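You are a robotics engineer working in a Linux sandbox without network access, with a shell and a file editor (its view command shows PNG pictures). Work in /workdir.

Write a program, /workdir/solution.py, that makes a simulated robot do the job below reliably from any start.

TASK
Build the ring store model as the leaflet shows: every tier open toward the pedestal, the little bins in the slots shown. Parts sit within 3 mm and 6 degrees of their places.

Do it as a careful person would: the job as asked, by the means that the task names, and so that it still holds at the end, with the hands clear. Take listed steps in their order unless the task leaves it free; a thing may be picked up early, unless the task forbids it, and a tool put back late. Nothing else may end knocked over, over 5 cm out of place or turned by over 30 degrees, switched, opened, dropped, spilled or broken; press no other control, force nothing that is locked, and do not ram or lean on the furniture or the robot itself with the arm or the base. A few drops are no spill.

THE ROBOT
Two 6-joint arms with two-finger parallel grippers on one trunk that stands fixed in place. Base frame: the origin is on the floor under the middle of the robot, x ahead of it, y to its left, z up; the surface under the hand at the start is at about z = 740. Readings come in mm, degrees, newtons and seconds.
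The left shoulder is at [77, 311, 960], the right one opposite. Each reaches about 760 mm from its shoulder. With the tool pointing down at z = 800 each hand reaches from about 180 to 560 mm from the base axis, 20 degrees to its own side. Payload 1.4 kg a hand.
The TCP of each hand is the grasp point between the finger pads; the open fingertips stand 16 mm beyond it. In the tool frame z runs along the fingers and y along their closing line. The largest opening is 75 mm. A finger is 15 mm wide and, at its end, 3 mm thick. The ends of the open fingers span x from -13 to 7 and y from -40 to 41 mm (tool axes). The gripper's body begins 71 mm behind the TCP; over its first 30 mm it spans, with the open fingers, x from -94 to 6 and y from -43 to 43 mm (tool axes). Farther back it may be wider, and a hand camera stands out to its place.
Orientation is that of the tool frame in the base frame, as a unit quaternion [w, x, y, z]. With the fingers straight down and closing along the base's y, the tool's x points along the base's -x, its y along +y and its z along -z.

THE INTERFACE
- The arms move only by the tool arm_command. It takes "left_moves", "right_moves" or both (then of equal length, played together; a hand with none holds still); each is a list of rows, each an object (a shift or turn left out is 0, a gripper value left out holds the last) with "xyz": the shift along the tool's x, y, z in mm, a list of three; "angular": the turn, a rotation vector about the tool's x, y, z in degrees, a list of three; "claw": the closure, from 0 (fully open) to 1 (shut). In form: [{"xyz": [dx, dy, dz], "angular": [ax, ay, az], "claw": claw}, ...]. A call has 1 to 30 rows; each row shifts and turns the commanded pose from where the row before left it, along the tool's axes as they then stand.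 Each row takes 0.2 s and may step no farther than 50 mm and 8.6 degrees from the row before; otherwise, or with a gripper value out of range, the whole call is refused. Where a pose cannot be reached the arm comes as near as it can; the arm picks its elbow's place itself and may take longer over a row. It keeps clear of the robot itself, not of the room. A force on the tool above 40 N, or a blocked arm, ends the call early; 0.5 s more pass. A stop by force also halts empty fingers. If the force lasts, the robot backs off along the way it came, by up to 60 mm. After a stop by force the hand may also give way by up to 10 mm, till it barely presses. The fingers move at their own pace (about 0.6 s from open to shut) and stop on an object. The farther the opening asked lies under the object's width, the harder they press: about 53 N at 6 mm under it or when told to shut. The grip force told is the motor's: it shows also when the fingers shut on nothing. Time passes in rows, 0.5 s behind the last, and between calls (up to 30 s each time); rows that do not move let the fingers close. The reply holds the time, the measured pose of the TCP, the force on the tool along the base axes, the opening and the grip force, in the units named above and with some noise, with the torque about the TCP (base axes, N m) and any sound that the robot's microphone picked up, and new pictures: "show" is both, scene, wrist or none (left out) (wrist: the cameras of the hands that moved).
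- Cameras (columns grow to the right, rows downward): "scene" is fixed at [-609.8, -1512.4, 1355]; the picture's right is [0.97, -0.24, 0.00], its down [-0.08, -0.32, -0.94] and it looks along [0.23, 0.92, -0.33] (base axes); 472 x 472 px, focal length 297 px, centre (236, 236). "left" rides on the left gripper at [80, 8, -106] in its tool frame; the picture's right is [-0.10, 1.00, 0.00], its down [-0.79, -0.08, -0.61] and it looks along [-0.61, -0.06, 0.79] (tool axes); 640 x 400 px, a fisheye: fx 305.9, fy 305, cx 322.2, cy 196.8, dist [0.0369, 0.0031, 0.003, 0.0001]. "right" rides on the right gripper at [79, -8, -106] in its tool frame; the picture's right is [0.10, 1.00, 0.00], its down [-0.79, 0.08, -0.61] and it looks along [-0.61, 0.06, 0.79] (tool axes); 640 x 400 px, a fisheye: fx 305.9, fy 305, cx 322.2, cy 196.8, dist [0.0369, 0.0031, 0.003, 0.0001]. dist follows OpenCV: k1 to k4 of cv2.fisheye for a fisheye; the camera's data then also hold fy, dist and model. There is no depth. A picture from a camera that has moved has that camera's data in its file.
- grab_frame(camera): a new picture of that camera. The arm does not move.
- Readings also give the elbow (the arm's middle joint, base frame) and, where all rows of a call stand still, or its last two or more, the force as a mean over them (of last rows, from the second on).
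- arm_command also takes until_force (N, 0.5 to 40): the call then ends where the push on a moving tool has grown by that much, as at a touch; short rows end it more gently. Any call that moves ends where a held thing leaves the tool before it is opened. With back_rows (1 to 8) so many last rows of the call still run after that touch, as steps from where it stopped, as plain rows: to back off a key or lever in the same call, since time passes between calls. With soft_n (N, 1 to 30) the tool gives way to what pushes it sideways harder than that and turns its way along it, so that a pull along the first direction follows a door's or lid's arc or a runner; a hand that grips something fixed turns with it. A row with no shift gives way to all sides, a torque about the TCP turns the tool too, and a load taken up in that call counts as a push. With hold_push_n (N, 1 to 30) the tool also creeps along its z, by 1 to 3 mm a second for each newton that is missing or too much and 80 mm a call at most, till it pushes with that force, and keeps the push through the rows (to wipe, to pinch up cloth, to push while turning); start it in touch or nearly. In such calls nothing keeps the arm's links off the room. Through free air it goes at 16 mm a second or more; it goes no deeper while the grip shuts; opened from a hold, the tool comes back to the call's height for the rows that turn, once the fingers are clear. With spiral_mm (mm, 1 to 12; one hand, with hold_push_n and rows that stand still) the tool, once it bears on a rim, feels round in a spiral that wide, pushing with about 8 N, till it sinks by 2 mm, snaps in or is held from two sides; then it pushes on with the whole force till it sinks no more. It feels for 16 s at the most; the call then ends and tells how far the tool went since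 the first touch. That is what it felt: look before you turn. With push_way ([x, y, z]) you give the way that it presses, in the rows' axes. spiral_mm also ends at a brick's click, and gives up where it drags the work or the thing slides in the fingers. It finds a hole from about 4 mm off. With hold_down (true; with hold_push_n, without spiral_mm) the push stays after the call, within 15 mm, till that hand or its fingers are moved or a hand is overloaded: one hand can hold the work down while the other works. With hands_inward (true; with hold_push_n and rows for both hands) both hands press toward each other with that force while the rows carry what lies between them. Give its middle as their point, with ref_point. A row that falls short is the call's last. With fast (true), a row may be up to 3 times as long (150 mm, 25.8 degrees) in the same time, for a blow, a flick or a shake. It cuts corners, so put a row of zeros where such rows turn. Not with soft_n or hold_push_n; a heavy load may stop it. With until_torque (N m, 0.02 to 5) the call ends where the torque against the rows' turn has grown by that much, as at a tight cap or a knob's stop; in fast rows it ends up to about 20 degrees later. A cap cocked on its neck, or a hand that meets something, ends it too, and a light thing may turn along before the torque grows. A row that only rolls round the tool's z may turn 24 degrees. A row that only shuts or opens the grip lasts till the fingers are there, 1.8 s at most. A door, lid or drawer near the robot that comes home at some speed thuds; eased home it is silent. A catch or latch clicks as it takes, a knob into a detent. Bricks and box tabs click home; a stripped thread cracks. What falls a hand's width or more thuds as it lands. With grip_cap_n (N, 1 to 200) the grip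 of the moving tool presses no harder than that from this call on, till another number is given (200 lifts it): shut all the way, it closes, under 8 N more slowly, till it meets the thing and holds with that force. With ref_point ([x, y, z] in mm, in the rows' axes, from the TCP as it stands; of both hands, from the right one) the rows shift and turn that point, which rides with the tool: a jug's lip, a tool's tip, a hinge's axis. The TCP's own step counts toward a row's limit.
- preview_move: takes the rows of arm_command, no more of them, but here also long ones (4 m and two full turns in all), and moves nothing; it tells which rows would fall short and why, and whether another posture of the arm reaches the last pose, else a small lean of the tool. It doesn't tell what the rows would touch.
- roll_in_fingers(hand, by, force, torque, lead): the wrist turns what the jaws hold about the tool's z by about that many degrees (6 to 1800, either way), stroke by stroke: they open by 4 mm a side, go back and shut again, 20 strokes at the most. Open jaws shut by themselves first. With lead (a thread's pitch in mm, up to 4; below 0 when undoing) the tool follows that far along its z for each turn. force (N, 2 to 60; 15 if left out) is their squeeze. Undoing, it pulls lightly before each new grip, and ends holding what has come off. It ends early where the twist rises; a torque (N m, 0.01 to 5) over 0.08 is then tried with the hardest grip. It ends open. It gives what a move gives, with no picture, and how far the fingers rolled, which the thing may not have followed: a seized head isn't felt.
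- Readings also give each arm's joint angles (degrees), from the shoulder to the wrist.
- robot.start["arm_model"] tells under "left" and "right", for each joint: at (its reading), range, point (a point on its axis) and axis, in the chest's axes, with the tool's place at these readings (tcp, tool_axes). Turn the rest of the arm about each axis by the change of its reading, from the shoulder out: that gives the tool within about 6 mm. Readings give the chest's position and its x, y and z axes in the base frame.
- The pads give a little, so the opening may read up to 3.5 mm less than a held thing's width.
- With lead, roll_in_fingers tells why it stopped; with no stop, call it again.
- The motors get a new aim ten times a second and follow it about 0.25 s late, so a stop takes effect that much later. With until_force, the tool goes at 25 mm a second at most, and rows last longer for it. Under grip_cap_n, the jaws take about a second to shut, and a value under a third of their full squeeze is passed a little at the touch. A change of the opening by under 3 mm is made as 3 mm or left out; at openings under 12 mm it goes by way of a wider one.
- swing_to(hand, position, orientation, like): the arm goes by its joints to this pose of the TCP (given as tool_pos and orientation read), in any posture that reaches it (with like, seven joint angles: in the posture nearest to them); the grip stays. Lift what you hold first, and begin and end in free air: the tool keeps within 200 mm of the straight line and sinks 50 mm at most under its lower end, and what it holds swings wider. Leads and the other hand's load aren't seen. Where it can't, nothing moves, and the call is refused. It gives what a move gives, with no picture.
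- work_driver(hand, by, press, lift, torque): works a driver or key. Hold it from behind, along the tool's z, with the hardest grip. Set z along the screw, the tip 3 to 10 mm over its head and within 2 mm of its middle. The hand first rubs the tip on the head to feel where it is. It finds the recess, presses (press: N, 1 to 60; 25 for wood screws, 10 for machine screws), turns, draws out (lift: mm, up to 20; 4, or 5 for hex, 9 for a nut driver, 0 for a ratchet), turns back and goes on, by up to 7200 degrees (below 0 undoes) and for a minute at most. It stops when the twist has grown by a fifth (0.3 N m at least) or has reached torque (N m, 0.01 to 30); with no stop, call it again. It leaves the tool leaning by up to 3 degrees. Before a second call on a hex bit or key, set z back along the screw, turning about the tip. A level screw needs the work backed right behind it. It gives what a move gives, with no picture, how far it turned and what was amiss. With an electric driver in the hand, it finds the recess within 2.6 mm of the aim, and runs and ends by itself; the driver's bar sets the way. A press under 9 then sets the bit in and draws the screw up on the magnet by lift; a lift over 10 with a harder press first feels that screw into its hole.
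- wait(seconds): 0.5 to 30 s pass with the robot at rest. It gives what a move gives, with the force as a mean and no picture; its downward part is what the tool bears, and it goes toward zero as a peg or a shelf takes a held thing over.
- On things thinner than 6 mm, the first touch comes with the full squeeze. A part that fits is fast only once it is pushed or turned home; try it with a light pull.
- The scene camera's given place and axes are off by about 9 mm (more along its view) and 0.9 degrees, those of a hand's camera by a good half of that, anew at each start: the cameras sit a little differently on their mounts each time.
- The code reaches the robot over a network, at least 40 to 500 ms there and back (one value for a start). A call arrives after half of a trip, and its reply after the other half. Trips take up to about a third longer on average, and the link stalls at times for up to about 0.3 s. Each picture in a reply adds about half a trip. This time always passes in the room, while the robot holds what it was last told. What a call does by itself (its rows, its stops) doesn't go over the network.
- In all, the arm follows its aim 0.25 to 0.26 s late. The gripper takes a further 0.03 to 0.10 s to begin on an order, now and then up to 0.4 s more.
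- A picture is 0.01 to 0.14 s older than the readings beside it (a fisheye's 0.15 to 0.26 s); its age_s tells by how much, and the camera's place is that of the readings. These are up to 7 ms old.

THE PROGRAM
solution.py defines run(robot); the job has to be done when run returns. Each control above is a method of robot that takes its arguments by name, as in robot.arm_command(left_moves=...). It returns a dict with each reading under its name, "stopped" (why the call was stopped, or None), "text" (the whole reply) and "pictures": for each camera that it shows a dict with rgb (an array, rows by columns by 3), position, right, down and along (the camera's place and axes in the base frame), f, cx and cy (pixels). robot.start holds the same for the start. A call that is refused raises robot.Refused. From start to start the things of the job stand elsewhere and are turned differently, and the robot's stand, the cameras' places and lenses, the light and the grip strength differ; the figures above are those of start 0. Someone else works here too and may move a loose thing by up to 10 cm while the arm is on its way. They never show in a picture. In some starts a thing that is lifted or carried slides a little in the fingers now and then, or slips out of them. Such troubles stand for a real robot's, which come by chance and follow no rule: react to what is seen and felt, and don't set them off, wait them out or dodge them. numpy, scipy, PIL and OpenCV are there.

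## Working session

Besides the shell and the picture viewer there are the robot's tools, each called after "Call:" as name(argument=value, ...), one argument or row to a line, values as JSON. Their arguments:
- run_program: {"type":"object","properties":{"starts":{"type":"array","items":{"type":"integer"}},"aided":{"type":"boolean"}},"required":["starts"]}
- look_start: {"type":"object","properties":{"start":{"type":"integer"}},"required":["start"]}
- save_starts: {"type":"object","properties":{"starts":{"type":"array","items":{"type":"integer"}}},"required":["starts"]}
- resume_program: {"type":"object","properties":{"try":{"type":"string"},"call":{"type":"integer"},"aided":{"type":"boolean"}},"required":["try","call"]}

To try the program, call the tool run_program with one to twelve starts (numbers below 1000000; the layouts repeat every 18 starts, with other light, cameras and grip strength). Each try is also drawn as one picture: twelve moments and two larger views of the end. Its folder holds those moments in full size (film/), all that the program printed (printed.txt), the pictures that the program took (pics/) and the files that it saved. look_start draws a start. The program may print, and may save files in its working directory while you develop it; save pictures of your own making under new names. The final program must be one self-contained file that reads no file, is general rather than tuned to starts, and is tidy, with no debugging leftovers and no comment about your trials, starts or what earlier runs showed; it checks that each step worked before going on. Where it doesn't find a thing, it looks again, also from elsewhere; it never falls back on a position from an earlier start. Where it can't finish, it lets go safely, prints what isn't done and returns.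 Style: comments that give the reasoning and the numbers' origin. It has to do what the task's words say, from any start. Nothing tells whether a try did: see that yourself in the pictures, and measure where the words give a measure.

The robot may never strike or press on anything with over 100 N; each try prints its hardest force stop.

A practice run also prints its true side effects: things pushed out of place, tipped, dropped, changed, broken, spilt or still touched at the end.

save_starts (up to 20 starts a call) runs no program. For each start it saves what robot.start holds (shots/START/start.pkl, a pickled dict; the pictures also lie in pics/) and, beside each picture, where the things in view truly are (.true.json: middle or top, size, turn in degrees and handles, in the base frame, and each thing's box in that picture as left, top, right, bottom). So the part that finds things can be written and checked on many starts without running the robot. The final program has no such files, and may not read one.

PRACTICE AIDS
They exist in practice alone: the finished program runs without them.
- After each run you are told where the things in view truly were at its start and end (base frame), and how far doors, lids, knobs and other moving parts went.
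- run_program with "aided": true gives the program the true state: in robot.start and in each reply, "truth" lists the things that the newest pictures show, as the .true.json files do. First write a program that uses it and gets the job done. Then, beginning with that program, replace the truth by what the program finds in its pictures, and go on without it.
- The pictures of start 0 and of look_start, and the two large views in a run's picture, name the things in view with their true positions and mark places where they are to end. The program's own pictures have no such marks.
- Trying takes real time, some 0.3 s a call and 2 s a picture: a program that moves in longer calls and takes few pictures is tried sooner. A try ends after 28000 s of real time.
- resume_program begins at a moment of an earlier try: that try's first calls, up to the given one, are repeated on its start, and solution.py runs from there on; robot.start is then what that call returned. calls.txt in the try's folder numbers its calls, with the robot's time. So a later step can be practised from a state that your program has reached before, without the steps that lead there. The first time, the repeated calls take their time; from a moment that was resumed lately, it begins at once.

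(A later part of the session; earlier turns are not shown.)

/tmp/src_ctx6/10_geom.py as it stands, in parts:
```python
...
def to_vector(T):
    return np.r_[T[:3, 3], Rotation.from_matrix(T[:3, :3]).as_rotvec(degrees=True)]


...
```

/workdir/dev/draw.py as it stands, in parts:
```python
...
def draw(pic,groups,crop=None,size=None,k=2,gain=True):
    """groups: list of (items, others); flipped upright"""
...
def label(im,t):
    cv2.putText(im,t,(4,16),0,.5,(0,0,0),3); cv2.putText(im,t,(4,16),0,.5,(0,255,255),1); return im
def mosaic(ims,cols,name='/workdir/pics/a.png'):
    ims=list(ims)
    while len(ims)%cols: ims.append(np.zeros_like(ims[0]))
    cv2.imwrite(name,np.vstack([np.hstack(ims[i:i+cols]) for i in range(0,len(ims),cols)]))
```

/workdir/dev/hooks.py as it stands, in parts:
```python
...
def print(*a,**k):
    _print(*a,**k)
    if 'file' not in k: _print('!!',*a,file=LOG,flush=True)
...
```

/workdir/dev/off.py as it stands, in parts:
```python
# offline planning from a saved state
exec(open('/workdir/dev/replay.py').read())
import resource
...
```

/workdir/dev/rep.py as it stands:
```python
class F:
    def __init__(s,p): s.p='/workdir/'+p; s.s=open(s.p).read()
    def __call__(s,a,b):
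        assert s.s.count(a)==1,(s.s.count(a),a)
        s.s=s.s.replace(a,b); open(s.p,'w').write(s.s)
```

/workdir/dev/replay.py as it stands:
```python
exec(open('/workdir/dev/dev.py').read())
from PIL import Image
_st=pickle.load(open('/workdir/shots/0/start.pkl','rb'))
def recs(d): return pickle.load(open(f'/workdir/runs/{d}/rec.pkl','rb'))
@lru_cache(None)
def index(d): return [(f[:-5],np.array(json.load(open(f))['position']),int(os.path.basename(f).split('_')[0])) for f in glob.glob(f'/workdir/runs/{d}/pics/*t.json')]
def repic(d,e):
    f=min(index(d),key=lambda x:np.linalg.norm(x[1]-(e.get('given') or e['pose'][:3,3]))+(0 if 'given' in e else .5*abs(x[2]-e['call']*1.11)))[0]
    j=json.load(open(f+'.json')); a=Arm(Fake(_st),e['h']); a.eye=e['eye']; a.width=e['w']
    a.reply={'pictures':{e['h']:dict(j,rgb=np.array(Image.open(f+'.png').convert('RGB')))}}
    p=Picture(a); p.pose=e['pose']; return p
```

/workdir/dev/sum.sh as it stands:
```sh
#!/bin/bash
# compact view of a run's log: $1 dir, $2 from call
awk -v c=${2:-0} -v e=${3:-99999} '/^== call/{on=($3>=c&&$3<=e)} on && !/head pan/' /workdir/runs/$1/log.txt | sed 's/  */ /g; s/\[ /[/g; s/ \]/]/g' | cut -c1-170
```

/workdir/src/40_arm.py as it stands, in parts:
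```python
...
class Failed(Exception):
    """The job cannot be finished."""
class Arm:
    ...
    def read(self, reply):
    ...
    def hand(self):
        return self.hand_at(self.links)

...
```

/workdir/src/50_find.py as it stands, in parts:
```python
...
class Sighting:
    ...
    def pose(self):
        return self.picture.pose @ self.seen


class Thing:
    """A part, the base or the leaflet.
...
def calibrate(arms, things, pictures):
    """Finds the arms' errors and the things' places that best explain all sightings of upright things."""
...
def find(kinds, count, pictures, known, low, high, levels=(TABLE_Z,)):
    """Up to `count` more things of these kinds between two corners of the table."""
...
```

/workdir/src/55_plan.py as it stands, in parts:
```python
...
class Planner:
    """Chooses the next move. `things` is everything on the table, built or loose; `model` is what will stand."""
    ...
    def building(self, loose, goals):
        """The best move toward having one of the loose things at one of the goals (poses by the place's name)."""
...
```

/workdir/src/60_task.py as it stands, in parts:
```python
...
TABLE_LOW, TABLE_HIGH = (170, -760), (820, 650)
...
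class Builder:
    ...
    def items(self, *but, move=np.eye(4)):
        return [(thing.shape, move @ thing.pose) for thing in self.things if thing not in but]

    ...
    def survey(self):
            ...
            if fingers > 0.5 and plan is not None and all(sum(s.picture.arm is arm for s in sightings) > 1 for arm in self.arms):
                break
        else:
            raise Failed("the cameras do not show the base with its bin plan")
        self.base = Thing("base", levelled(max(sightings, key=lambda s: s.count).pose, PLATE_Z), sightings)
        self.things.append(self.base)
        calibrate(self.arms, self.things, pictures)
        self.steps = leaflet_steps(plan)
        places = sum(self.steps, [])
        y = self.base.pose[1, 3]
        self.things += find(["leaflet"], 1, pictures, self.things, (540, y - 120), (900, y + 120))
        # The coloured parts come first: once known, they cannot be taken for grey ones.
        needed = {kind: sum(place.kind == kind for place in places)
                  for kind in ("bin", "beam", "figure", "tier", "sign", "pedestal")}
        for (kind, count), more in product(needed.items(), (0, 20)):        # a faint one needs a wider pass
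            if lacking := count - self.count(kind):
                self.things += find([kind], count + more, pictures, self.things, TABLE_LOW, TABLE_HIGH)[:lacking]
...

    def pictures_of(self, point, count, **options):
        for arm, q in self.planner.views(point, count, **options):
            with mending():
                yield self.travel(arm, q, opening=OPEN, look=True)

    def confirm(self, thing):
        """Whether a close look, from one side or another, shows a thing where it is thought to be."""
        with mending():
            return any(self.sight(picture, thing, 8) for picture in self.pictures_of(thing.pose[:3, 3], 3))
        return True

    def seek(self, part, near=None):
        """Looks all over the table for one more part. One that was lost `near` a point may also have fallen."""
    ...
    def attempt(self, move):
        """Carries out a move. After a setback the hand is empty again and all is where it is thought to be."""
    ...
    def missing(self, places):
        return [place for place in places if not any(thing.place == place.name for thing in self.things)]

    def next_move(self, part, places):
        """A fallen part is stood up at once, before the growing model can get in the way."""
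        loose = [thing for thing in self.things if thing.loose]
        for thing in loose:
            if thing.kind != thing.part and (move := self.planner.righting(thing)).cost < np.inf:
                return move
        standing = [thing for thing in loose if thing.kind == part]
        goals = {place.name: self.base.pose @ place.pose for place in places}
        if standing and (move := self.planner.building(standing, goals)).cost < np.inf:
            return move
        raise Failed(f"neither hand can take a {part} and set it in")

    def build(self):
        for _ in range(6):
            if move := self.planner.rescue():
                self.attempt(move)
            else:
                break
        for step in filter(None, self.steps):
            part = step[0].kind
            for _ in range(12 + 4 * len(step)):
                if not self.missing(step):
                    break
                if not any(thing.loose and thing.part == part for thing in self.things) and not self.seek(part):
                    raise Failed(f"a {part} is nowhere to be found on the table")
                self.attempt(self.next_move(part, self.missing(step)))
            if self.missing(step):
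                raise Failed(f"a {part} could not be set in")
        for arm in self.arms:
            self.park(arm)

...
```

View /tmp/a.jpg

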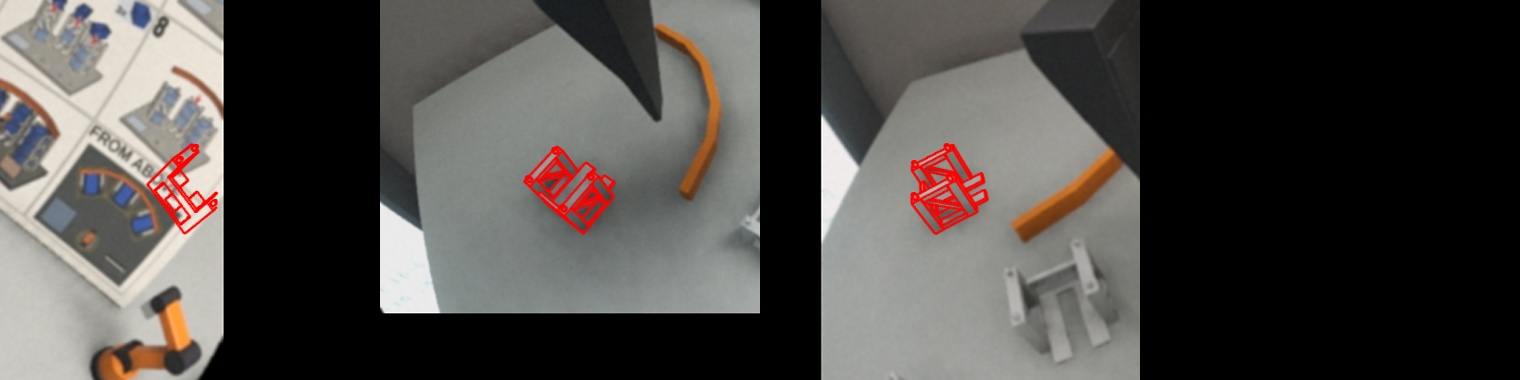

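```bash
cd /workdir && python - <<'E'
exec(open('/workdir/dev/rep.py').read())
rep=F('src/60_task.py')
i=rep.s.index('        places = sum(self.steps, [])'); j=rep.s.index('    def pictures_of')
rep(rep.s[i:j],'''        model = [Thing(place.kind, self.base.pose @ place.pose) for step in self.steps for place in step]
        y = self.base.pose[1, 3]
        self.things += find(["leaflet"], 1, pictures, self.things, (540, y - 120), (900, y + 120))
        self.take_stock(model, pictures)

    def take_stock(self, places, pictures):
        """Finds a part for each place. The coloured ones come first: once known, they cannot be taken for grey ones."""
        needed = {kind: sum(place.kind == kind for place in places)
                  for kind in ("bin", "beam", "figure", "tier", "sign", "pedestal")}
        mirages = []
        for wider in (0, 20, 20):       # a faint part only turns up among many guesses
            old = len(self.things)
            for kind, count in needed.items():
                if lacking := count - self.count(kind):
                    found = find([kind], count + wider, pictures, self.things + mirages, TABLE_LOW, TABLE_HIGH)
                    self.things += found[:lacking]
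            if len(self.things) > old:
                calibrate(self.arms, self.things, pictures)
            self.planner = Planner(self.arms, self.things, [Thing(p.kind, self.base.pose @ p.pose) for p in places])
            # From afar, clutter can pass for a part; the one that is missed in its stead would be in the way.
            for thing in self.things[old:]:
                doubtful = len(thing.sightings) < 3 or thing.match < 1.5 * LOOKS[thing.kind].least
                if doubtful and not self.confirm(thing):
                    self.things.remove(thing)
                    mirages.append(thing)
        for kind, count in needed.items():
            while self.count(kind) < count and self.seek(kind):
                pass

''')
rep('''        model = [Thing(place.kind, self.base.pose @ place.pose) for step in self.steps for place in step]
''','')
rep("self.take_stock(model, pictures)","self.take_stock(sum(self.steps, []), pictures)")
rep('''        if standing and (move := self.planner.building(standing, goals)).cost < np.inf:
            return move
        raise Failed(f"neither hand can take a {part} and set it in")
''','''        if standing and (move := self.planner.building(standing, goals)).cost < np.inf:
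            return move
        return None
''')
rep('''                if not any(thing.loose and thing.part == part for thing in self.things) and not self.seek(part):
                    raise Failed(f"a {part} is nowhere to be found on the table")
                self.attempt(self.next_move(part, self.missing(step)))
''','''                if move := self.next_move(part, self.missing(step)):
                    self.attempt(move)
                elif not self.seek(part):
                    raise Failed(f"there is no {part} that a hand can take and set in")
''')
E
dev/sum.sh 038_start40 330 331 | sed 's/site \[.*\] \(0\...\) load/s\1 l/' | cut -c1-100 | head -42; dev/sum.sh 038_start38 358 401 | sed 's/site \[.*\] \(0\...\) load/s\1 l/' | cut -c1-100 | head -44
```

```text
== call 330 real 560 beam [545. 114. -89.] Lw9y35p40 cost 2.3 -> beam 
 sight 0.75 moved [0.6 1.2 -1.8 0.1]
 sight 0.77 moved [-0.2 -1. 0.9 -0.5]
 grip 0 8.4 26.7
 338 rel [3. -8.4 51.5 0.1 1.2 0.3] s0.52 l 0.83 [0.7 -1.2 0.2] f [-6. 4. -1.]
 341 rel [2.8 0.8 16.3 1.1 -0.8 -0.3] s0.47 l 0.84 [-0.2 0.1 -0.1] f [0. 0. 3.]
 343 rel [0.8 -0. 16. 0.5 -0.9 -0.3] s0.47 l 0.81 [0.3 -0.4 -0.1] f [1. 0. 2.]
 346 rel [0.3 0.4 16.3 1.4 -0.7 -0.4] s0.48 l 0.77 [0.2 -0.6 -0.2] f [1. 0. 2.]
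 349 rel [0.5 -0.4 15.4 1. -0.5 -0.4] s0.50 l 0.74 [0.5 -0.9 -0.2] f [-0. 1. 2.]
 355 rel [-0. 2.7 13.3 0.3 -0.3 0.5] s0.48 l 0.75 [-0.2 0.5 0.4] f [-3. 4. 1.]
 359 rel [-0.9 -0.5 11.3 0.4 -0.2 -0.3] s0.49 l 0.73 [0.9 -1.4 0.2] f [2. -0. 2.]
 361 rel [-0.8 -0.4 18.6 1. -0.8 -0.3] s0.48 l 0.70 [1.6 -2.3 0.1] f [1. -0. 2.]
 364 rel [0.1 0.5 15.3 1.1 -0.1 -0.2] s0.49 l 0.68 [0.5 -0.9 -0.1] f [0. 1. 2.]
 365 rel [-1.4 0.1 9.8 1.9 -1.1 0.1] s0.49 l 0.64 [1.1 -1.5 -0.1] f [-5. 6. 3.]
 366 rel [0.1 1.7 10.6 2.2 -1.5 0.2] s0.44 l 0.65 [0.2 -0.5 0.1] f [-6. 4. 4.]
 369 rel [1.6 2.4 13.9 0.3 0.1 -0.2] s0.49 l 0.64 [0.2 0.1 0.2] f [1. 1. 2.]
 372 rel [1.3 0.9 17.5 0.9 -0.9 -0.2] s0.49 l 0.66 [-0. -0.2 -0.1] f [0. 1. 2.]
 373 rel [1.9 2.9 10.8 2.1 -1.1 -0.1] s0.40 l 0.62 [1.2 -1.7 -0.2] f [-6. 6. 2.]
 378 rel [1.9 2.5 13.5 0.6 -0. -0.3] s0.50 l 0.62 [-0.7 0.8 0.1] f [-1. 1. 2.]
 380 rel [3.3 1.3 16.5 1. -1. -0.4] s0.49 l 0.63 [-0.7 0.8 -0.] f [-1. 1. 2.]
 383 rel [2.3 0. 16.5 0.5 -0.8 -0.5] s0.49 l 0.61 [0.2 -0.4 0.1] f [-0. 1. 3.]
 386 rel [0.8 3.3 14.9 1.1 -0.4 0.9] s0.49 l 0.63 [-0.1 0.4 -0.] f [2. -0. 3.]
 390 rel [0.8 -0. 16. 0.5 -0.6 -0.3] s0.49 l 0.63 [0.7 -0.9 0.1] f [1. 1. 3.]
 393 rel [4.1 5. 12.4 0.3 -0.3 1.] s0.49 l 0.69 [-2.9 4.1 0.1] f [-0. 1. 3.]
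 395 rel [1.8 0.7 16.5 1.2 -0.5 -0.4] s0.49 l 0.68 [0.3 -0.6 -0.2] f [-1. 2. 2.]
 396 rel [2.3 2.2 9.9 1.4 -1.2 -0.5] s0.39 l 0.65 [1.3 -1.8 0.1] f [-6. 5. 3.]
 399 rel [3. 4.4 12.5 0.7 -0.1 0.4] s0.50 l 0.68 [-1.9 2.6 0.1] f [0. 1. 2.]
 402 rel [-0.4 -0.8 11.7 0.9 -0.1 -0.4] s0.49 l 0.67 [0.1 -0.4 -0.1] f [-2. 3. 2.]
 404 rel [0.3 0.1 14.7 1.1 -0.2 -0.6] s0.50 l 0.65 [0.1 -0.5 -0.2] f [-0. 2. 2.]
 410 rel [1.7 4.5 12.4 0.2 -0.4 1.] s0.49 l 0.70 [-1.1 2.1 0.2] f [0. 0. 2.]
 413 rel [-0.6 3.1 17.2 0.7 -0.6 0.9] s0.49 l 0.74 [0.6 -0.4 0.3] f [0. 0. 2.]
 416 rel [-0.8 0.1 14.9 0.9 -0.4 -0.4] s0.49 l 0.70 [0.2 -0.7 0.] f [-2. 2. 0.]
 420 rel [0.5 0.4 17. 1.2 -0.6 -0.5] s0.49 l 0.68 [0.5 -0.9 -0.1] f [0. 1. 2.]
 422 rel [0.8 0.2 15.3 1.8 -0.3 -0.7] s0.49 l 0.66 [-0.7 0.5 -0.5] f [0. 1. 2.]
 426 rel [0.6 2.9 13.6 0. -0.4 0.9] s0.50 l 0.69 [-0.1 0.7 0.5] f [-1. 1. 2.]
 430 rel [-1.6 0.2 16.6 1. -0.7 -0.5] s0.47 l 0.65 [1.3 -1.8 -0.1] f [1. 1. 2.]
 433 rel [3.9 4. 12.9 1.1 -0.4 0.4] s0.50 l 0.71 [-2.6 3.7 -0.3] f [-0. 2. 2.]
 438 rel [-0.7 0.2 17.6 0.8 -0.6 -0.7] s0.49 l 0.68 [0.8 -1.4 0.1] f [0. 1. 2.]
 442 rel [-0.2 3.1 16.1 0.8 -0.7 0.4] s0.49 l 0.68 [0.2 -0.2 0.2] f [0. 0. 2.]
 443 rel [-1.1 5.1 8.6 0.9 -1.1 1.2] s0.49 l 0.68 [0.2 -0.2 0.2] f [-6. 5. 2.]
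 449 rel [1.3 0.1 10.1 -0.1 0.2 -0.4] s0.50 l 0.69 [0.4 -0.6 0.2] f [-5. 4. -0.]
 450 rel [3. 1.5 7.7 0.3 -0.1 -0.5] s0.48 l 0.66 [0.1 -0.3 -0.1] f [-0. 1. 3.]
== call 358 real 574 beam [601. 236. 63.] Lw9y-180p-10 cost 3.2 -> [380. 80. 135.] 
 sight 0.83 moved [1.9 0.6 2.1 0.2]
 sight 0.83 moved [-1.3 0.6 -0.7 -0.2]
 sight 0.84 moved [0.5 -1.6 2.9 0.2]
 sight 0.82 moved [0.2 0.8 -2.5 -0.3]
 sight 0.84 moved [0.1 -0.7 1.3 0.3]
 sight 0.82 moved [-0.3 0.6 -1.2 -0.2]
 sight 0.84 moved [1.7 -3.9 4.8 0.3]
 sight 0.84 moved [-1.4 1.5 -4.4 -0.3]
!! Setback: the fingers do not get round the beam.
== call 385 real 599 beam [604. 236. 63.] Lw9y-18p35 cost 3.5 -> [380. 80. -30.] 
 sight 0.89 moved [-1.6 1.1 -0.4 -0.1]
 sight 0.72 moved [-0.1 0.9 -1.7 0.1]
 grip 0 7.8 29.5
 grip 27 26.8 0.0
 sight 0.84 moved [1. 0. 2. 0.2]
== call 400 real 613 beam [380. 79. -30.] Rw9y-180p0 cost 0.1 -> beam 
 sight 0.80 moved [2.8 -1.2 0.4 -0.1]
 sight 0.79 moved [-2.2 -0.3 -2. 0.3]
 grip 0 8.3 32.9
 413 rel [-1.4 1.3 52.1 0.4 -0.2 -0.1] s0.58 l 0.81 [-0.1 -1.9 0.] f [7. 1. 2.]
 416 rel [-2.1 0. 15. 0.2 1.5 0.] s0.61 l 0.77 [0.3 -0.6 0.5] f [0. -0. 2.]
 417 rel [1.4 0.2 1.9 0.2 -1.1 -0.3] s0.62 l 0.81 [-0. 0.1 0.4] f [-2. -2. 5.]
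 418 rel [1.5 0.2 1.6 -0. -1.1 -0.2] s0.62 l 0.81 [0.1 0. 0.1] f [-7. -2. 4.]
 422 rel [-1. -0.3 13.7 -0.3 1.6 0.1] s0.61 l 0.77 [0.1 -0.2 0.3] f [-1. -1. 2.]
 423 rel [1.8 0.1 4.3 0.2 -0.6 -0.2] s0.59 l 0.80 [-0.1 -0.1 0.] f [-2. -1. 5.]
 424 rel [1.2 0.2 1.7 0. -1. -0.2] s0.64 l 0.82 [-0.2 0.2 0.4] f [-7. -2. 6.]
 428 rel [-1.8 0.5 13.5 -0.1 1.7 0.] s0.60 l 0.77 [0.1 -0.2 0.1] f [0. -1. 1.]
 429 rel [1.5 0.4 1.9 0.1 -0.9 -0.2] s0.63 l 0.81 [-0.2 0.1 0.7] f [-6. -2. 4.]
 430 rel [1.6 0.3 1.8 0. -1. -0.2] s0.63 l 0.81 [0.1 -0.1 0.1] f [-5. -1. 6.]
 434 rel [-2.4 -1.1 12.7 -0.1 1.6 0.1] s0.61 l 0.79 [0. -0. -0.1] f [0. -1. 2.]
 435 rel [1.3 -0. 1.9 0.2 -1. -0.2] s0.62 l 0.81 [-0.1 -0.2 0.6] f [-6. -2. 4.]
 436 rel [1.1 -0. 1.5 0.1 -1. -0.2] s0.62 l 0.82 [-0.1 0.2 0.] f [-6. -2. 5.]
 439 rel [-1.8 0.3 14.5 -0.1 1.8 -0.1] s0.60 l 0.80 [0.1 -0.1 -0.] f [0. -2. 3.]
 440 rel [1.4 0.2 2.1 0.2 -1. -0.3] s0.62 l 0.81 [-0.1 0. 0.6] f [-4. -1. 4.]
 441 rel [1.2 0.2 1. -0.1 -0.9 -0.2] s0.62 l 0.82 [0. 0.1 0.] f [-7. -2. 6.]
 grip 27 27.3 0.0
 sits True [0.7 1.6 0.4] [0.3 -0.1 1. -0.3] site 0.57
```

```bash
cd /workdir && grep -h -A12 '"curved tie beam"' shots/*/pics/*.true.json | tr -d ' \n' | grep -o '"size":\[[0-9.,]*\]' | sort | uniq -c | head -3; cat > /tmp/d.py <<'E'
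exec(open('/workdir/dev/replay.py').read())
d='038_start40'; R=[e for e in recs(d) if e['tag']=='load' and 330<e['call']<452]
ims=[]
for e in (R[0],R[8],R[9]):
    p=repic(d,e); ims.append(label(draw(p,[([(SHAPES['beam'],p.hand@e['held'])],[]),([(SHAPES['beam'],p.hand@R[0]['held'])],[])][:1+(e is R[9])],(120,60,560,400),506),str(e['call'])))
    print(e['call'],to_vector(e['held']@inverse(R[0]['old'])).round(1))
mosaic(ims,3,'/tmp/a.jpg')
E
python /tmp/d.py
```

```text
338 [ 0.7 -0.7 -1.2 -0.4  0.2  0.3]
364 [ 4.3 -0.4 -7.1  0.3  0.1  1.8]
365 [ 5.4 -0.4 -8.6  0.4  0.1  2.1]
```

View /tmp/a.jpg

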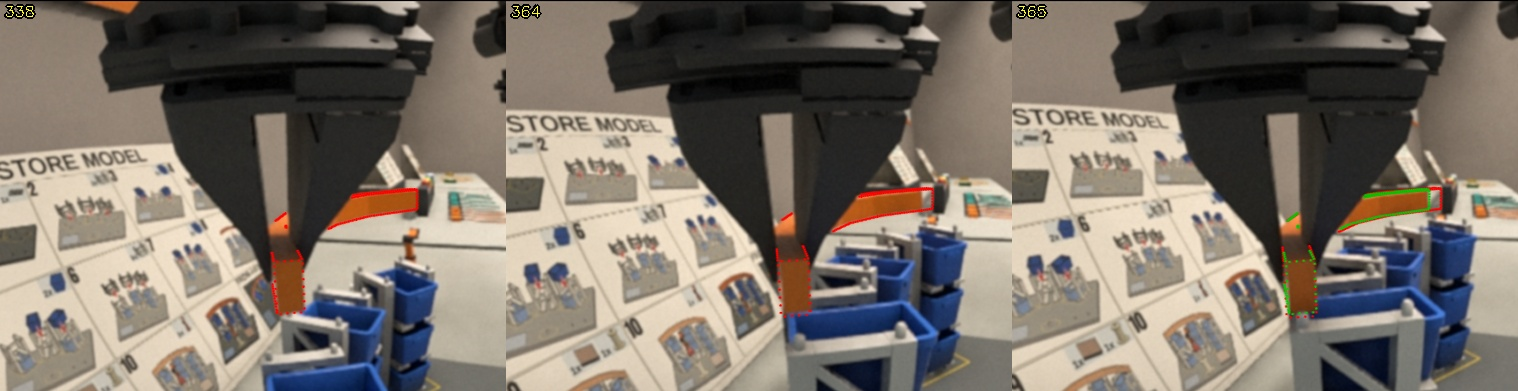

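```bash
cd /workdir; ls; ls src dev runs | head -120; wc -l src/*.py
```

```text
dev
pics
runs
shots
solution.py
src
start0
summ.py
dev:
beamx.py
cal3.py
desc.py
dev.py
draw.py
ends.py
fing0.py
fit3.py
fitbase.py
fitfing.py
fitparts.py
fitparts2.py
fittier.py
fric.py
good1.py
heights.py
hooks.py
inhand.py
keep.pkl
kinfit.py
lastfirst.py
lay0.pkl
lay10.pkl
lay11.pkl
lay12.pkl
lay13.pkl
lay17.pkl
lay2.pkl
lay4.pkl
lay9.pkl
lib0.py
log6.pkl
log7.pkl
log8.pkl
lookat.py
noise.py
nudge.py
off.py
old.py
ph.py
pics.py
pnp6.pkl
rect.py
rect2.py
rep.py
replay.py
resurvey.py
rim.py
st.pkl
stat.py
stick.py
stub.py
sum.sh
surv.py
teye.py
tfind.py
tplan.py
tr.py
tr2.py
tright.py
tsite.py
vis0.py
why.py
x3.pkl

runs:
002_start1
003_start0
004_start0
005_start3
006_start3
007_start3
008_start3
009_start3
010_start3
011_start3
012_start3
013_start3
014_start3
015_start3
016_start3
017_start3
018_start3
019_start2
020_start0
020_start10
020_start11
020_start12
020_start13
020_start17
020_start4
020_start9
021_start3
022_start11
022_start3
023_start0
023_start3
024_start0
025_start0
025_start3
026_start0
027_start5
027_start6
027_start7
027_start8
028_start8
029_start8
030_start8
031_start3
031_start8
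032_start14
032_start15
032_start16
032_start25
033_start18
033_start32
034_start18
034_start19
034_start20
   202 src/10_geom.py
   164 src/20_models.py
   187 src/30_vision.py
   261 src/40_arm.py
   297 src/50_find.py
   374 src/55_plan.py
   507 src/60_task.py
  1992 total
```

```bash
cd /workdir; cat src/60_task.py
```

```text
# ---------------------------------------------------------------------------
# The job
# ---------------------------------------------------------------------------

# Hand poses as arguments of polar(). Between them, the two arms' survey poses show all of the table
# that is in reach, and they vary each joint enough to tell its errors from the others'.
PARK = (-50, 300, 1000, 0, 0)
SURVEY = np.array([(-50, 300, 930, 0, 35), (0, 240, 930, 0, 0), (50, 280, 930, 0, -10), (62, 400, 930, 5, -40),
          (48, 450, 900, 5, -70), (38, 480, 940, 15, 0), (30, 440, 900, 0, 65), (15, 390, 940, 5, 20),
          (0, 500, 950, 20, 10), (-22, 420, 940, 8, 40)])
SURVEY_CHANGES = np.array([(0, 0, 0, 0, 0), (6, -30, 35, 0, -20), (-6, -15, 20, 5, 20)])      # for further rounds
TABLE_LOW, TABLE_HIGH = (170, -760), (820, 650)

# For each kind: the squeeze (N) that holds it unharmed, the height over its seat at which it is lined up
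# without touching anything, and the height at which it has to be in line: there its pegs take hold.
Handling = namedtuple("Handling", "squeeze clear catch")
HANDLING = {"tier": Handling(20, 11, 4), "bin": Handling(8, 44, 16), "beam": Handling(25, 14, 4),
            "sign": Handling(15, 11, 4), "pedestal": Handling(15, 14, 7), "figure": Handling(15, 13, 6)}
PLAY = 1.2          # mm that a part may be out of line and still slide home
PLACED = 2.4        # mm that a bin may stand aside: the task allows 3, the rest is for the measurement's error
ASTRAY = 4.0        # a part that is down and reads less far aside than this is held in its place by its pegs
PRESS = 3.5         # mm commanded past a seat; the arm gives 1.3 N a mm, so this presses with about 5 N
SLIDE = 20.0        # mm that a part may slide down in the fingers before it leaves them
SEATED = 2.6        # a part that is home reads under 2 mm high all round, one that rests on a peg 3.5 mm or more
CLOSE = 1.3         # a close picture must match this many times better than a distant one


def feet_of(kind):
    return SHAPES[kind].corners[SHAPES[kind].corners[:, 2] < 0.1]


class Offset:
    """How far a part is off a goal: the mean `shift` and `height` of its underside, and the most of either."""

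    def __init__(self, kind, goal, pose):
        E = inverse(goal) @ pose
        E = E @ rot(2, wrap(yaw_of(E), SYMMETRY.get(kind, 360)) - yaw_of(E))
        moved = apply(E, feet_of(kind)) - feet_of(kind)
        self.shift, self.height = goal[:2, :2] @ moved[:, :2].mean(0), moved[:, 2].mean()
        self.aside, self.highest = np.linalg.norm(moved[:, :2], axis=1).max(), moved[:, 2].max()
        self.distance, self.turn = np.linalg.norm(self.shift), np.linalg.norm(to_vector(E)[3:])


class Fitting:
    """Sets a held part into its place. Each picture shows both it and the model, so the arm's errors cancel."""

    def __init__(self, builder, arm, place):
        self.builder, self.arm, self.place, self.site = builder, arm, place, np.eye(4)
        self.kind, self.handling = arm.load.kind, HANDLING[arm.load.kind]
        self.measure(builder.hover(arm, place @ inverse(arm.held), min(self.handling.clear + 20, 50) + SLIDE))

    def goal(self, aside, height):
        return shift(*aside, height) @ self.site @ self.place

    def measure(self, picture):
        builder, arm = self.builder, self.arm
        builder.check_grip(arm)
        if not builder.sight_load(picture, builder.items(arm.load, move=self.site)):
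            raise Setback(f"the {self.kind} does not show in the fingers")
        self.site = builder.sight_site(picture, self.place, [(arm.load.shape, picture.hand @ arm.held)], self.site)
        return Offset(self.kind, self.site @ self.place, picture.hand @ arm.held)

    def line_up(self, hand, rise, within):
        self.arm.line_up(hand, rise, within, apply(self.arm.held, feet_of(self.kind)))
        return self.measure(self.arm.command([self.arm.aim], look=True))

    def onto_pegs(self):
        """Pegs do not guide a part that is out of line, so it only goes down when the picture says that it will fit."""
        arm, (_, clear, catch) = self.arm, self.handling
        misses = waits = 0
        for attempt in range(40):
            # In case the pictures mislead, each miss moves the aim on along a sunflower's spiral.
            aside = 0.5 * np.sqrt(misses) * rot(2, 137.5 * misses)[:2, 0]
            q = arm.sunk(arm.joints_for(self.goal(aside, catch) @ inverse(arm.held)), catch - clear)
            off = self.line_up(arm.hand_at(q), 14 if attempt else 20, 0.8 * PLAY)
            landing = arm.hand_at(arm.sunk(arm.links, off.height - catch)) @ arm.held
            if Offset(self.kind, self.goal(aside, catch), landing).aside > PLAY * (1.1 + waits / 6):
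                waits += 1
                continue
            off = self.measure(arm.sink(off.height + PRESS, look=True))
            if off.highest > SEATED and off.aside < 2 * PLAY:       # in line, but friction has taken up the press
                off = self.measure(arm.sink(min(off.height, 4) + PRESS / 2, look=True))
            # A view can overstate the height; after several misses, the look from above has to decide.
            if off.highest < SEATED + min(misses, 5) / 4 and off.aside < ASTRAY:
                return True
            misses, waits = misses + 1, 0
            arm.follow([arm.sunk(arm.links, off.height - clear - 10)], 4)
        return False

    def into_tier(self):
        """A bin comes straight down between the posts; it is checked while its rim is still above them."""
        arm, (_, clear, catch) = self.arm, self.handling
        aside = np.zeros(2)
        for attempt in range(12):
            above = self.line_up(self.goal(aside, clear) @ inverse(arm.held), 14, PLAY)
            if np.linalg.norm(above.shift - aside) > 2 * PLAY * (1 + attempt / 6):
                continue
            off = self.measure(arm.lower(above.height - catch, look=True))
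            aside += 0.6 * (above.shift - off.shift - aside)        # the next try allows for its drift on the way down
            if off.distance < PLAY * (1.3 + attempt / 8):
                # A pressed bin jumps aside when let go. With its rim past the posts' tops, 8 mm up, it can drop.
                off = self.measure(arm.lower(off.height + 0.5, look=True))
                if off.highest < 6 and off.distance < PLACED:
                    return True
            arm.lift(clear + 10 - off.height)
        return False


@contextmanager
def mending(*worse):
    """Reports a setback, and goes on after the block."""
    try:
        yield
    except (Setback, *worse) as setback:
        print(f"Setback: {setback}.")


class Builder:
    """Builds the model; `things` is all that is known to be on the table, the base first."""

    def __init__(self, robot):
        self.arms = [Arm(robot, name) for name in SIDES]
        self.things, self.steps = [], []
        self.base = self.planner = None

    def items(self, *but, move=np.eye(4)):
        return [(thing.shape, move @ thing.pose) for thing in self.things if thing not in but]

    def count(self, part):
        return sum(thing.part == part for thing in self.things)

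    # --- Moving about ---

    def travel(self, arm, q, **options):
        """Takes an arm, with what it holds, to these joint readings; the other one first gets out of the way."""
        for other in self.arms:
            if other is not arm:
                self.park(other)
        return self.go(arm, q, **options)

    def go(self, arm, q, opening=None, look=False):
        balls = hand_balls(round(arm.width if opening is None else opening))
        if arm.load:
            points = arm.load.shape.points[::len(arm.load.shape.points) // 60]
            points = apply(arm.held, np.vstack([points, points - SLIDE / 2 * UP]))
            balls = np.vstack([balls, np.c_[points, np.full((len(points), 2), 3)]])
        room = Room([thing for thing in self.things if thing is not arm.load])
        return arm.follow(route(arm, q, balls, room), opening=opening, look=look)

    def park(self, arm):
        q = arm.joints_for(polar(arm.side, *PARK))
        if np.abs(arm.q - q).max() > 10:
            self.go(arm, q)

    def hover(self, arm, hand, height, **options):
        """Goes to a height over a hand pose and takes a picture."""
        return self.travel(arm, arm.column(hand, height, 4)[-1], look=True, **options)

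    # --- Looking ---

    def look_round(self, change):
        pictures = []
        for arm in self.arms:
            for pose in SURVEY + change:
                with mending():
                    pictures.append(arm.follow([arm.joints_for(polar(arm.side, *pose))], look=True))
            arm.follow([arm.joints_for(polar(arm.side, *PARK))])
        return pictures

    def survey(self):
        """Calibrates the arms on the base, reads the bin plan and finds the parts."""
        for arm in self.arms:
            arm.swing(arm.joints_for(polar(arm.side, *PARK)))
        pictures, sightings = [], []
        for change in SURVEY_CHANGES:
            new = self.look_round(change)
            pictures += new
            fingers = min(calibrate_eye(arm, [p for p in pictures if p.arm is arm]) for arm in self.arms)
            sightings += filter(None, map(sight_base, new))
            plan = read_bin_plan(sightings)
            if fingers > 0.5 and plan is not None and all(sum(s.picture.arm is arm for s in sightings) > 1 for arm in self.arms):
                break
        else:
            raise Failed("the cameras do not show the base with its bin plan")
        self.base = Thing("base", levelled(max(sightings, key=lambda s: s.count).pose, PLATE_Z), sightings)
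        self.things.append(self.base)
        calibrate(self.arms, self.things, pictures)
        self.steps = leaflet_steps(plan)
        y = self.base.pose[1, 3]
        self.things += find(["leaflet"], 1, pictures, self.things, (540, y - 120), (900, y + 120))
        self.take_stock(sum(self.steps, []), pictures)

    def take_stock(self, places, pictures):
        """Finds a part for each place. The coloured ones come first: once known, they cannot be taken for grey ones."""
        needed = {kind: sum(place.kind == kind for place in places)
                  for kind in ("bin", "beam", "figure", "tier", "sign", "pedestal")}
        mirages = []
        for wider in (0, 20, 20):       # a faint part only turns up among many guesses
            old = len(self.things)
            for kind, count in needed.items():
                if lacking := count - self.count(kind):
                    found = find([kind], count + wider, pictures, self.things + mirages, TABLE_LOW, TABLE_HIGH)
                    self.things += found[:lacking]
            if len(self.things) > old:
                calibrate(self.arms, self.things, pictures)
            self.planner = Planner(self.arms, self.things, [Thing(p.kind, self.base.pose @ p.pose) for p in places])
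            # From afar, clutter can pass for a part; the one that is missed in its stead would be in the way.
            for thing in self.things[old:]:
                doubtful = len(thing.sightings) < 3 or thing.match < 1.5 * LOOKS[thing.kind].least
                if doubtful and not self.confirm(thing):
                    self.things.remove(thing)
                    mirages.append(thing)
        for kind, count in needed.items():
            while self.count(kind) < count and self.seek(kind):
                pass

    def pictures_of(self, point, count, **options):
        for arm, q in self.planner.views(point, count, **options):
            with mending():
                yield self.travel(arm, q, opening=OPEN, look=True)

    def confirm(self, thing):
        """Whether a close look, from one side or another, shows a thing where it is thought to be."""
        with mending():
            return any(self.sight(picture, thing, 8) for picture in self.pictures_of(thing.pose[:3, 3], 3))
        return True

    def seek(self, part, near=None):
        """Looks all over the table for one more part. One that was lost `near` a point may also have fallen."""
        points = [(point, 2) for point in grid((300, -600), (660, 600), 170, TABLE_Z)]
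        kinds, levels = [part], [TABLE_Z]
        if near is not None:
            points = [(np.r_[near[:2], TABLE_Z], 4)] + sorted(points, key=lambda p: np.linalg.norm(p[0] - near))
            kinds, levels = KINDS[part], [TABLE_Z, PLATE_Z]

        def best(pictures, point, reach):
            found = pictures and find(kinds, 1, pictures, self.things, point[:2] - reach, point[:2] + reach, levels)
            return found[0] if found else None

        for point, count in points:
            pictures = list(self.pictures_of(point, count))
            thing = best(pictures, point, 160)
            # A fallen part is easily taken for one that lies another way, so it must show from several sides.
            if thing and (len(thing.sightings) < 3 or thing.match < CLOSE * LOOKS[thing.kind].least):
                point = thing.pose[:3, 3]
                thing = best([*pictures, *self.pictures_of(point, 3, distance=130)], point, 50)
            if thing and len(thing.sightings) > 1 and thing.match > CLOSE * LOOKS[thing.kind].least:
                self.things.append(thing)
                return thing
        return None

    def seek_base(self):
        """Looks for the base again; whatever stands on it has moved along."""
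        built = [thing for thing in self.things if thing.place]
        items = [(thing.shape, inverse(self.base.pose) @ thing.pose) for thing in built]
        sightings = [sight_base(picture, items) for picture in self.pictures_of(self.base.pose[:3, 3], 4, distance=230)]
        if best := max(filter(None, sightings), key=lambda sighting: sighting.count, default=None):
            move = levelled(best.pose, PLATE_Z) @ inverse(self.base.pose)
            for thing in [self.base] + built + self.planner.model:
                thing.pose = move @ thing.pose
        self.base.lost = False

    def sight(self, picture, thing, off):
        """Corrects a loose thing's pose from a close picture, if that shows it within `off` mm of where it was."""
        # A wide search can be led off by a like part nearby, so a narrow one competes.
        tries = [(0, 2.5), (0, off)] + [(180, off)] * (thing.kind == "tier" and off > 5)
        fits = [(Sighting(picture, thing.kind, thing.pose @ rot(2, turn), self.items(thing), span), turn)
                for turn, span in tries]
        best, turn = max(fits, key=lambda fit: fit[0].match)
        if best.match < CLOSE * LOOKS[thing.kind].least:
            return False
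        thing.pose = best.pose
        if turn:
            raise Setback("a tier stands the other way round")
        return True

    def expect(self, picture, thing, off):
        thing.lost = not self.sight(picture, thing, off)
        if thing.lost:
            raise Setback(f"a {thing.part} is not where it was")

    def sight_load(self, picture, others):
        """Corrects the held part's pose in the hand, where it may have slid. Returns whether it shows."""
        arm, hand = picture.arm, picture.hand
        kind, shape, least = arm.load.kind, arm.load.shape, LOOKS[arm.load.kind].least

        def fitted(pose, trust):
            pose = track(picture, [(shape, pose)], others, hand, (2, 1, 2, 0.7, 2, 0.7), (3, 2, 2)).move @ pose
            return trust * match(picture, kind, pose, others), pose

        fits = [fitted(hand @ arm.held, 1.05)]
        for z, x in product((0, SLIDE / 2, SLIDE), (0, SLIDE / 2, -SLIDE / 2)):
            pose = hand @ shift(x, 0, z) @ arm.held
            move = search(picture, [(shape, pose)], others, hand, (6, 2, 6, 0, 9, 0), (1, 1, 1, 1, 1.5, 1))[0]
            fits.append(fitted(move @ pose, 0.9 if x or z else 1))
            best, pose = max(fits, key=lambda fit: fit[0])
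            if best > CLOSE * least:
                break
        if best > least:
            arm.held = inverse(hand) @ pose
        return best > least

    def sight_site(self, picture, goal, others, site=np.eye(4)):
        """How the model as built so far lies in this picture, as a move from where it is thought to be."""
        def built(move):
            return [(thing.shape, move @ thing.pose) for thing in self.things if thing.place or thing is self.base]

        fits = []
        for span in (6, 15):
            spans, steps = (span, span, 2 * (span // 3), 0, 0, 0), (1.2, 1.2, 2, 1, 1, 1)
            move = search(picture, built(site), others, site @ goal, spans, steps)[0] @ site
            move = track(picture, built(move), others, move @ goal, (3, 3, 3, 0.5, 0.5, 0.5), (4, 3, 2)).move @ move
            fits.append((Edges(picture, built(move), others).match("grey"), move))
            if fits[-1][0] > 0.45:
                break
        # Right fits match by 0.43 or more, those that are far off by under 0.2.
        best, move = max(fits, key=lambda fit: fit[0])
        if best < 0.33:
            self.base.lost = True
            raise Setback("the model does not show where it was")
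        return move

    # --- Picking and placing ---

    def pick(self, arm, thing, grasp):
        for attempt in range(4):
            self.expect(self.hover(arm, thing.pose @ grasp.pick, HOVER, opening=grasp.entry), thing, 8)
            goal = thing.pose @ grasp.pick
            arm.line_up(raised(goal, LOW_HOVER), HOVER - LOW_HOVER, 1.5)
            picture = arm.lower((arm.hand - goal)[2, 3], look=True)
            self.sight(picture, thing, 4)       # from down here, a neighbour may hide the part
            if np.linalg.norm((inverse(thing.pose @ grasp.pick) @ picture.hand)[:3, 3]) < 4 + attempt / 2:
                break
        else:
            raise Setback(f"the fingers do not get round the {thing.part}")
        arm.grip(grasp.aim, grip_cap_n=HANDLING[thing.part].squeeze)
        # The pads give by up to 3.5 mm; a bin's walls meet tapered fingers wider apart the less deep they stand.
        if abs(arm.width - grasp.width) > (4.2 if thing.kind == thing.part and not grasp.aim else 7):
            arm.grip(grasp.entry)
            raise Setback(f"the fingers did not get hold of the {thing.part}")
        # Closing fingers centre the part between them, and turn it into line.
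        arm.load, arm.grasp = thing, grasp
        arm.held = inverse(picture.hand) @ thing.pose @ grasp.pick @ inverse(grasp.hand)
        arm.held[1, 3] = inverse(grasp.hand)[1, 3]
        arm.lift(25)
        self.check_grip(arm)

    def check_grip(self, arm):
        """Fingers that have got to their aim are empty."""
        if abs(arm.width - arm.grasp.aim) < 1.3:
            thing, arm.load = arm.load, None
            thing.pose, thing.lost = levelled(arm.hand @ arm.held, TABLE_Z), True
            raise Setback(f"the {thing.part} has slipped out of the fingers")

    def release(self, arm):
        """Lets go, and looks at the part from above."""
        # With the press taken off the shoulder, the hand does not drop when the fingers open.
        arm.command([arm.aim - SHOULDER * (arm.aim - arm.q - arm.sag)])
        arm.load.pose, arm.load = arm.hand @ arm.held, None
        arm.grip(arm.grasp.entry)
        return arm.lift(45, look=True)

    def set_down(self, arm, spot):
        thing = arm.load
        picture = self.hover(arm, spot @ inverse(arm.held), 30 + SLIDE)
        self.check_grip(arm)
        self.sight_load(picture, self.items(thing))
        arm.line_up(raised(spot, 10) @ inverse(arm.held), 30, 3)
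        arm.lower((arm.hand @ arm.held - spot)[2, 3] + PRESS)
        picture = self.release(arm)
        thing.pose = levelled(thing.pose, TABLE_Z)
        self.expect(picture, thing, 7)

    def sits(self, picture, thing, goal, site, tries):
        """Whether a part that has been let go sits in its place; if it does not, its pose is corrected."""
        site = self.sight_site(picture, goal, [thing.item], site)
        sighting = Sighting(picture, thing.kind, site @ goal, self.items(thing, move=site), 5)
        thing.lost = sighting.match < LOOKS[thing.kind].least
        if thing.lost:
            raise Setback(f"the {thing.kind} is not where it was put")
        off = Offset(thing.kind, site @ goal, sighting.pose)
        # From up here, heights are less sure than with the part in the fingers, the small bin's least of all.
        high, aside = (5, PLACED + 0.3 * (tries - 2)) if thing.kind == "bin" else (SEATED + 0.6, ASTRAY)
        good = off.highest < high and off.distance < aside and off.turn < 4
        thing.pose = goal if good else inverse(site) @ sighting.pose
        return good

    def carry(self, move):
        arm, thing = move.arm, move.thing
        turn = RESTS[thing.kind].pose @ inverse(RESTS[move.kind].pose)
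        self.pick(arm, thing, move.grasp)
        arm.held, arm.origin, thing.kind = arm.held @ turn, thing.pose @ turn, move.kind
        if move.place is None:
            thing.failed, thing.moves = [], thing.moves + 1
            return self.set_down(arm, move.goal)
        for tries in (1, 2, 3):
            fitting = Fitting(self, arm, move.goal)
            if not (fitting.into_tier() if thing.kind == "bin" else fitting.onto_pegs()):
                break
            if self.sits(self.release(arm), thing, move.goal, fitting.site, tries):
                thing.place = move.place
                return
            self.pick(arm, thing, move.grasp)
        raise Setback(f"the {move.place} does not go home")

    def empty(self, arm):
        """Takes a hand clear, and sets down on the table what it holds."""
        for _ in range(4):
            with mending():
                arm.lift(HOVER / 2)
                if self.base.lost:
                    self.seek_base()
                if arm.load:
                    self.check_grip(arm)
                    self.set_down(arm, self.planner.refuge(arm))
                return
        raise Failed(f"the {arm.name} hand does not get clear")

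    def attempt(self, move):
        """Carries out a move. After a setback the hand is empty again and all is where it is thought to be."""
        with mending():
            return self.carry(move)
        move.thing.failed.append((move.arm, move.grasp))
        # A thing that keeps going wrong may not be what it seemed.
        move.thing.lost |= len(move.thing.failed) % 2 == 0
        self.empty(move.arm)
        self.find_lost()

    def find_lost(self):
        for thing in [thing for thing in self.things if thing.lost]:
            near, thing.lost = thing.pose[:3, 3], False
            # Where a thing has gone wrong again and again, clutter may have passed for it. Is there another?
            if len(thing.failed) == 4 and self.seek(thing.part, near):
                self.things.remove(thing)
            elif near[2] < PLATE_Z - 4 or not self.confirm(thing):      # a search would miss it up on the model
                self.things.remove(thing)
                found = self.seek(thing.part, near)
                if not found:
                    raise Failed(f"a {thing.part} is nowhere to be found on the table")
                if gap(found.pose, thing.pose) < 20:
                    found.failed = thing.failed

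    def missing(self, places):
        return [place for place in places if not any(thing.place == place.name for thing in self.things)]

    def next_move(self, part, places):
        """A fallen part is stood up at once, before the growing model can get in the way."""
        loose = [thing for thing in self.things if thing.loose]
        for thing in loose:
            if thing.kind != thing.part and (move := self.planner.righting(thing)).cost < np.inf:
                return move
        standing = [thing for thing in loose if thing.kind == part]
        goals = {place.name: self.base.pose @ place.pose for place in places}
        if standing and (move := self.planner.building(standing, goals)).cost < np.inf:
            return move
        return None

    def build(self):
        for _ in range(6):
            if move := self.planner.rescue():
                self.attempt(move)
            else:
                break
        for step in filter(None, self.steps):
            part = step[0].kind
            for _ in range(12 + 4 * len(step)):
                if not self.missing(step):
                    break
                if move := self.next_move(part, self.missing(step)):
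                    self.attempt(move)
                elif not self.seek(part):
                    raise Failed(f"there is no {part} that a hand can take and set in")
            if self.missing(step):
                raise Failed(f"a {part} could not be set in")
        for arm in self.arms:
            self.park(arm)

    def let_go(self):
        """Leaves the hands empty and clear; a part that has no better place is lowered till it touches."""
        for arm in self.arms:
            with mending(Failed):
                self.empty(arm)
            with mending():
                if arm.load:
                    arm.follow(arm.column(arm.hand, TABLE_Z - (arm.hand @ arm.held)[2, 3], 8)[1:], 8, until_force=12)
            with mending():
                if arm.load:
                    self.release(arm)
                self.park(arm)


def run(robot):
    builder = Builder(robot)
    try:
        builder.survey()
        builder.build()
    except (Failed, Setback, robot.Refused) as trouble:
        print(f"Stopped: {trouble}.")
        with mending(robot.Refused):
            builder.let_go()
    missing = [place.name for step in builder.steps for place in builder.missing(step)]
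    if builder.steps and not missing:
        print("The ring store is built.")
    else:
        print(f"Not done: {', '.join(missing) or 'the whole model'}.")
```

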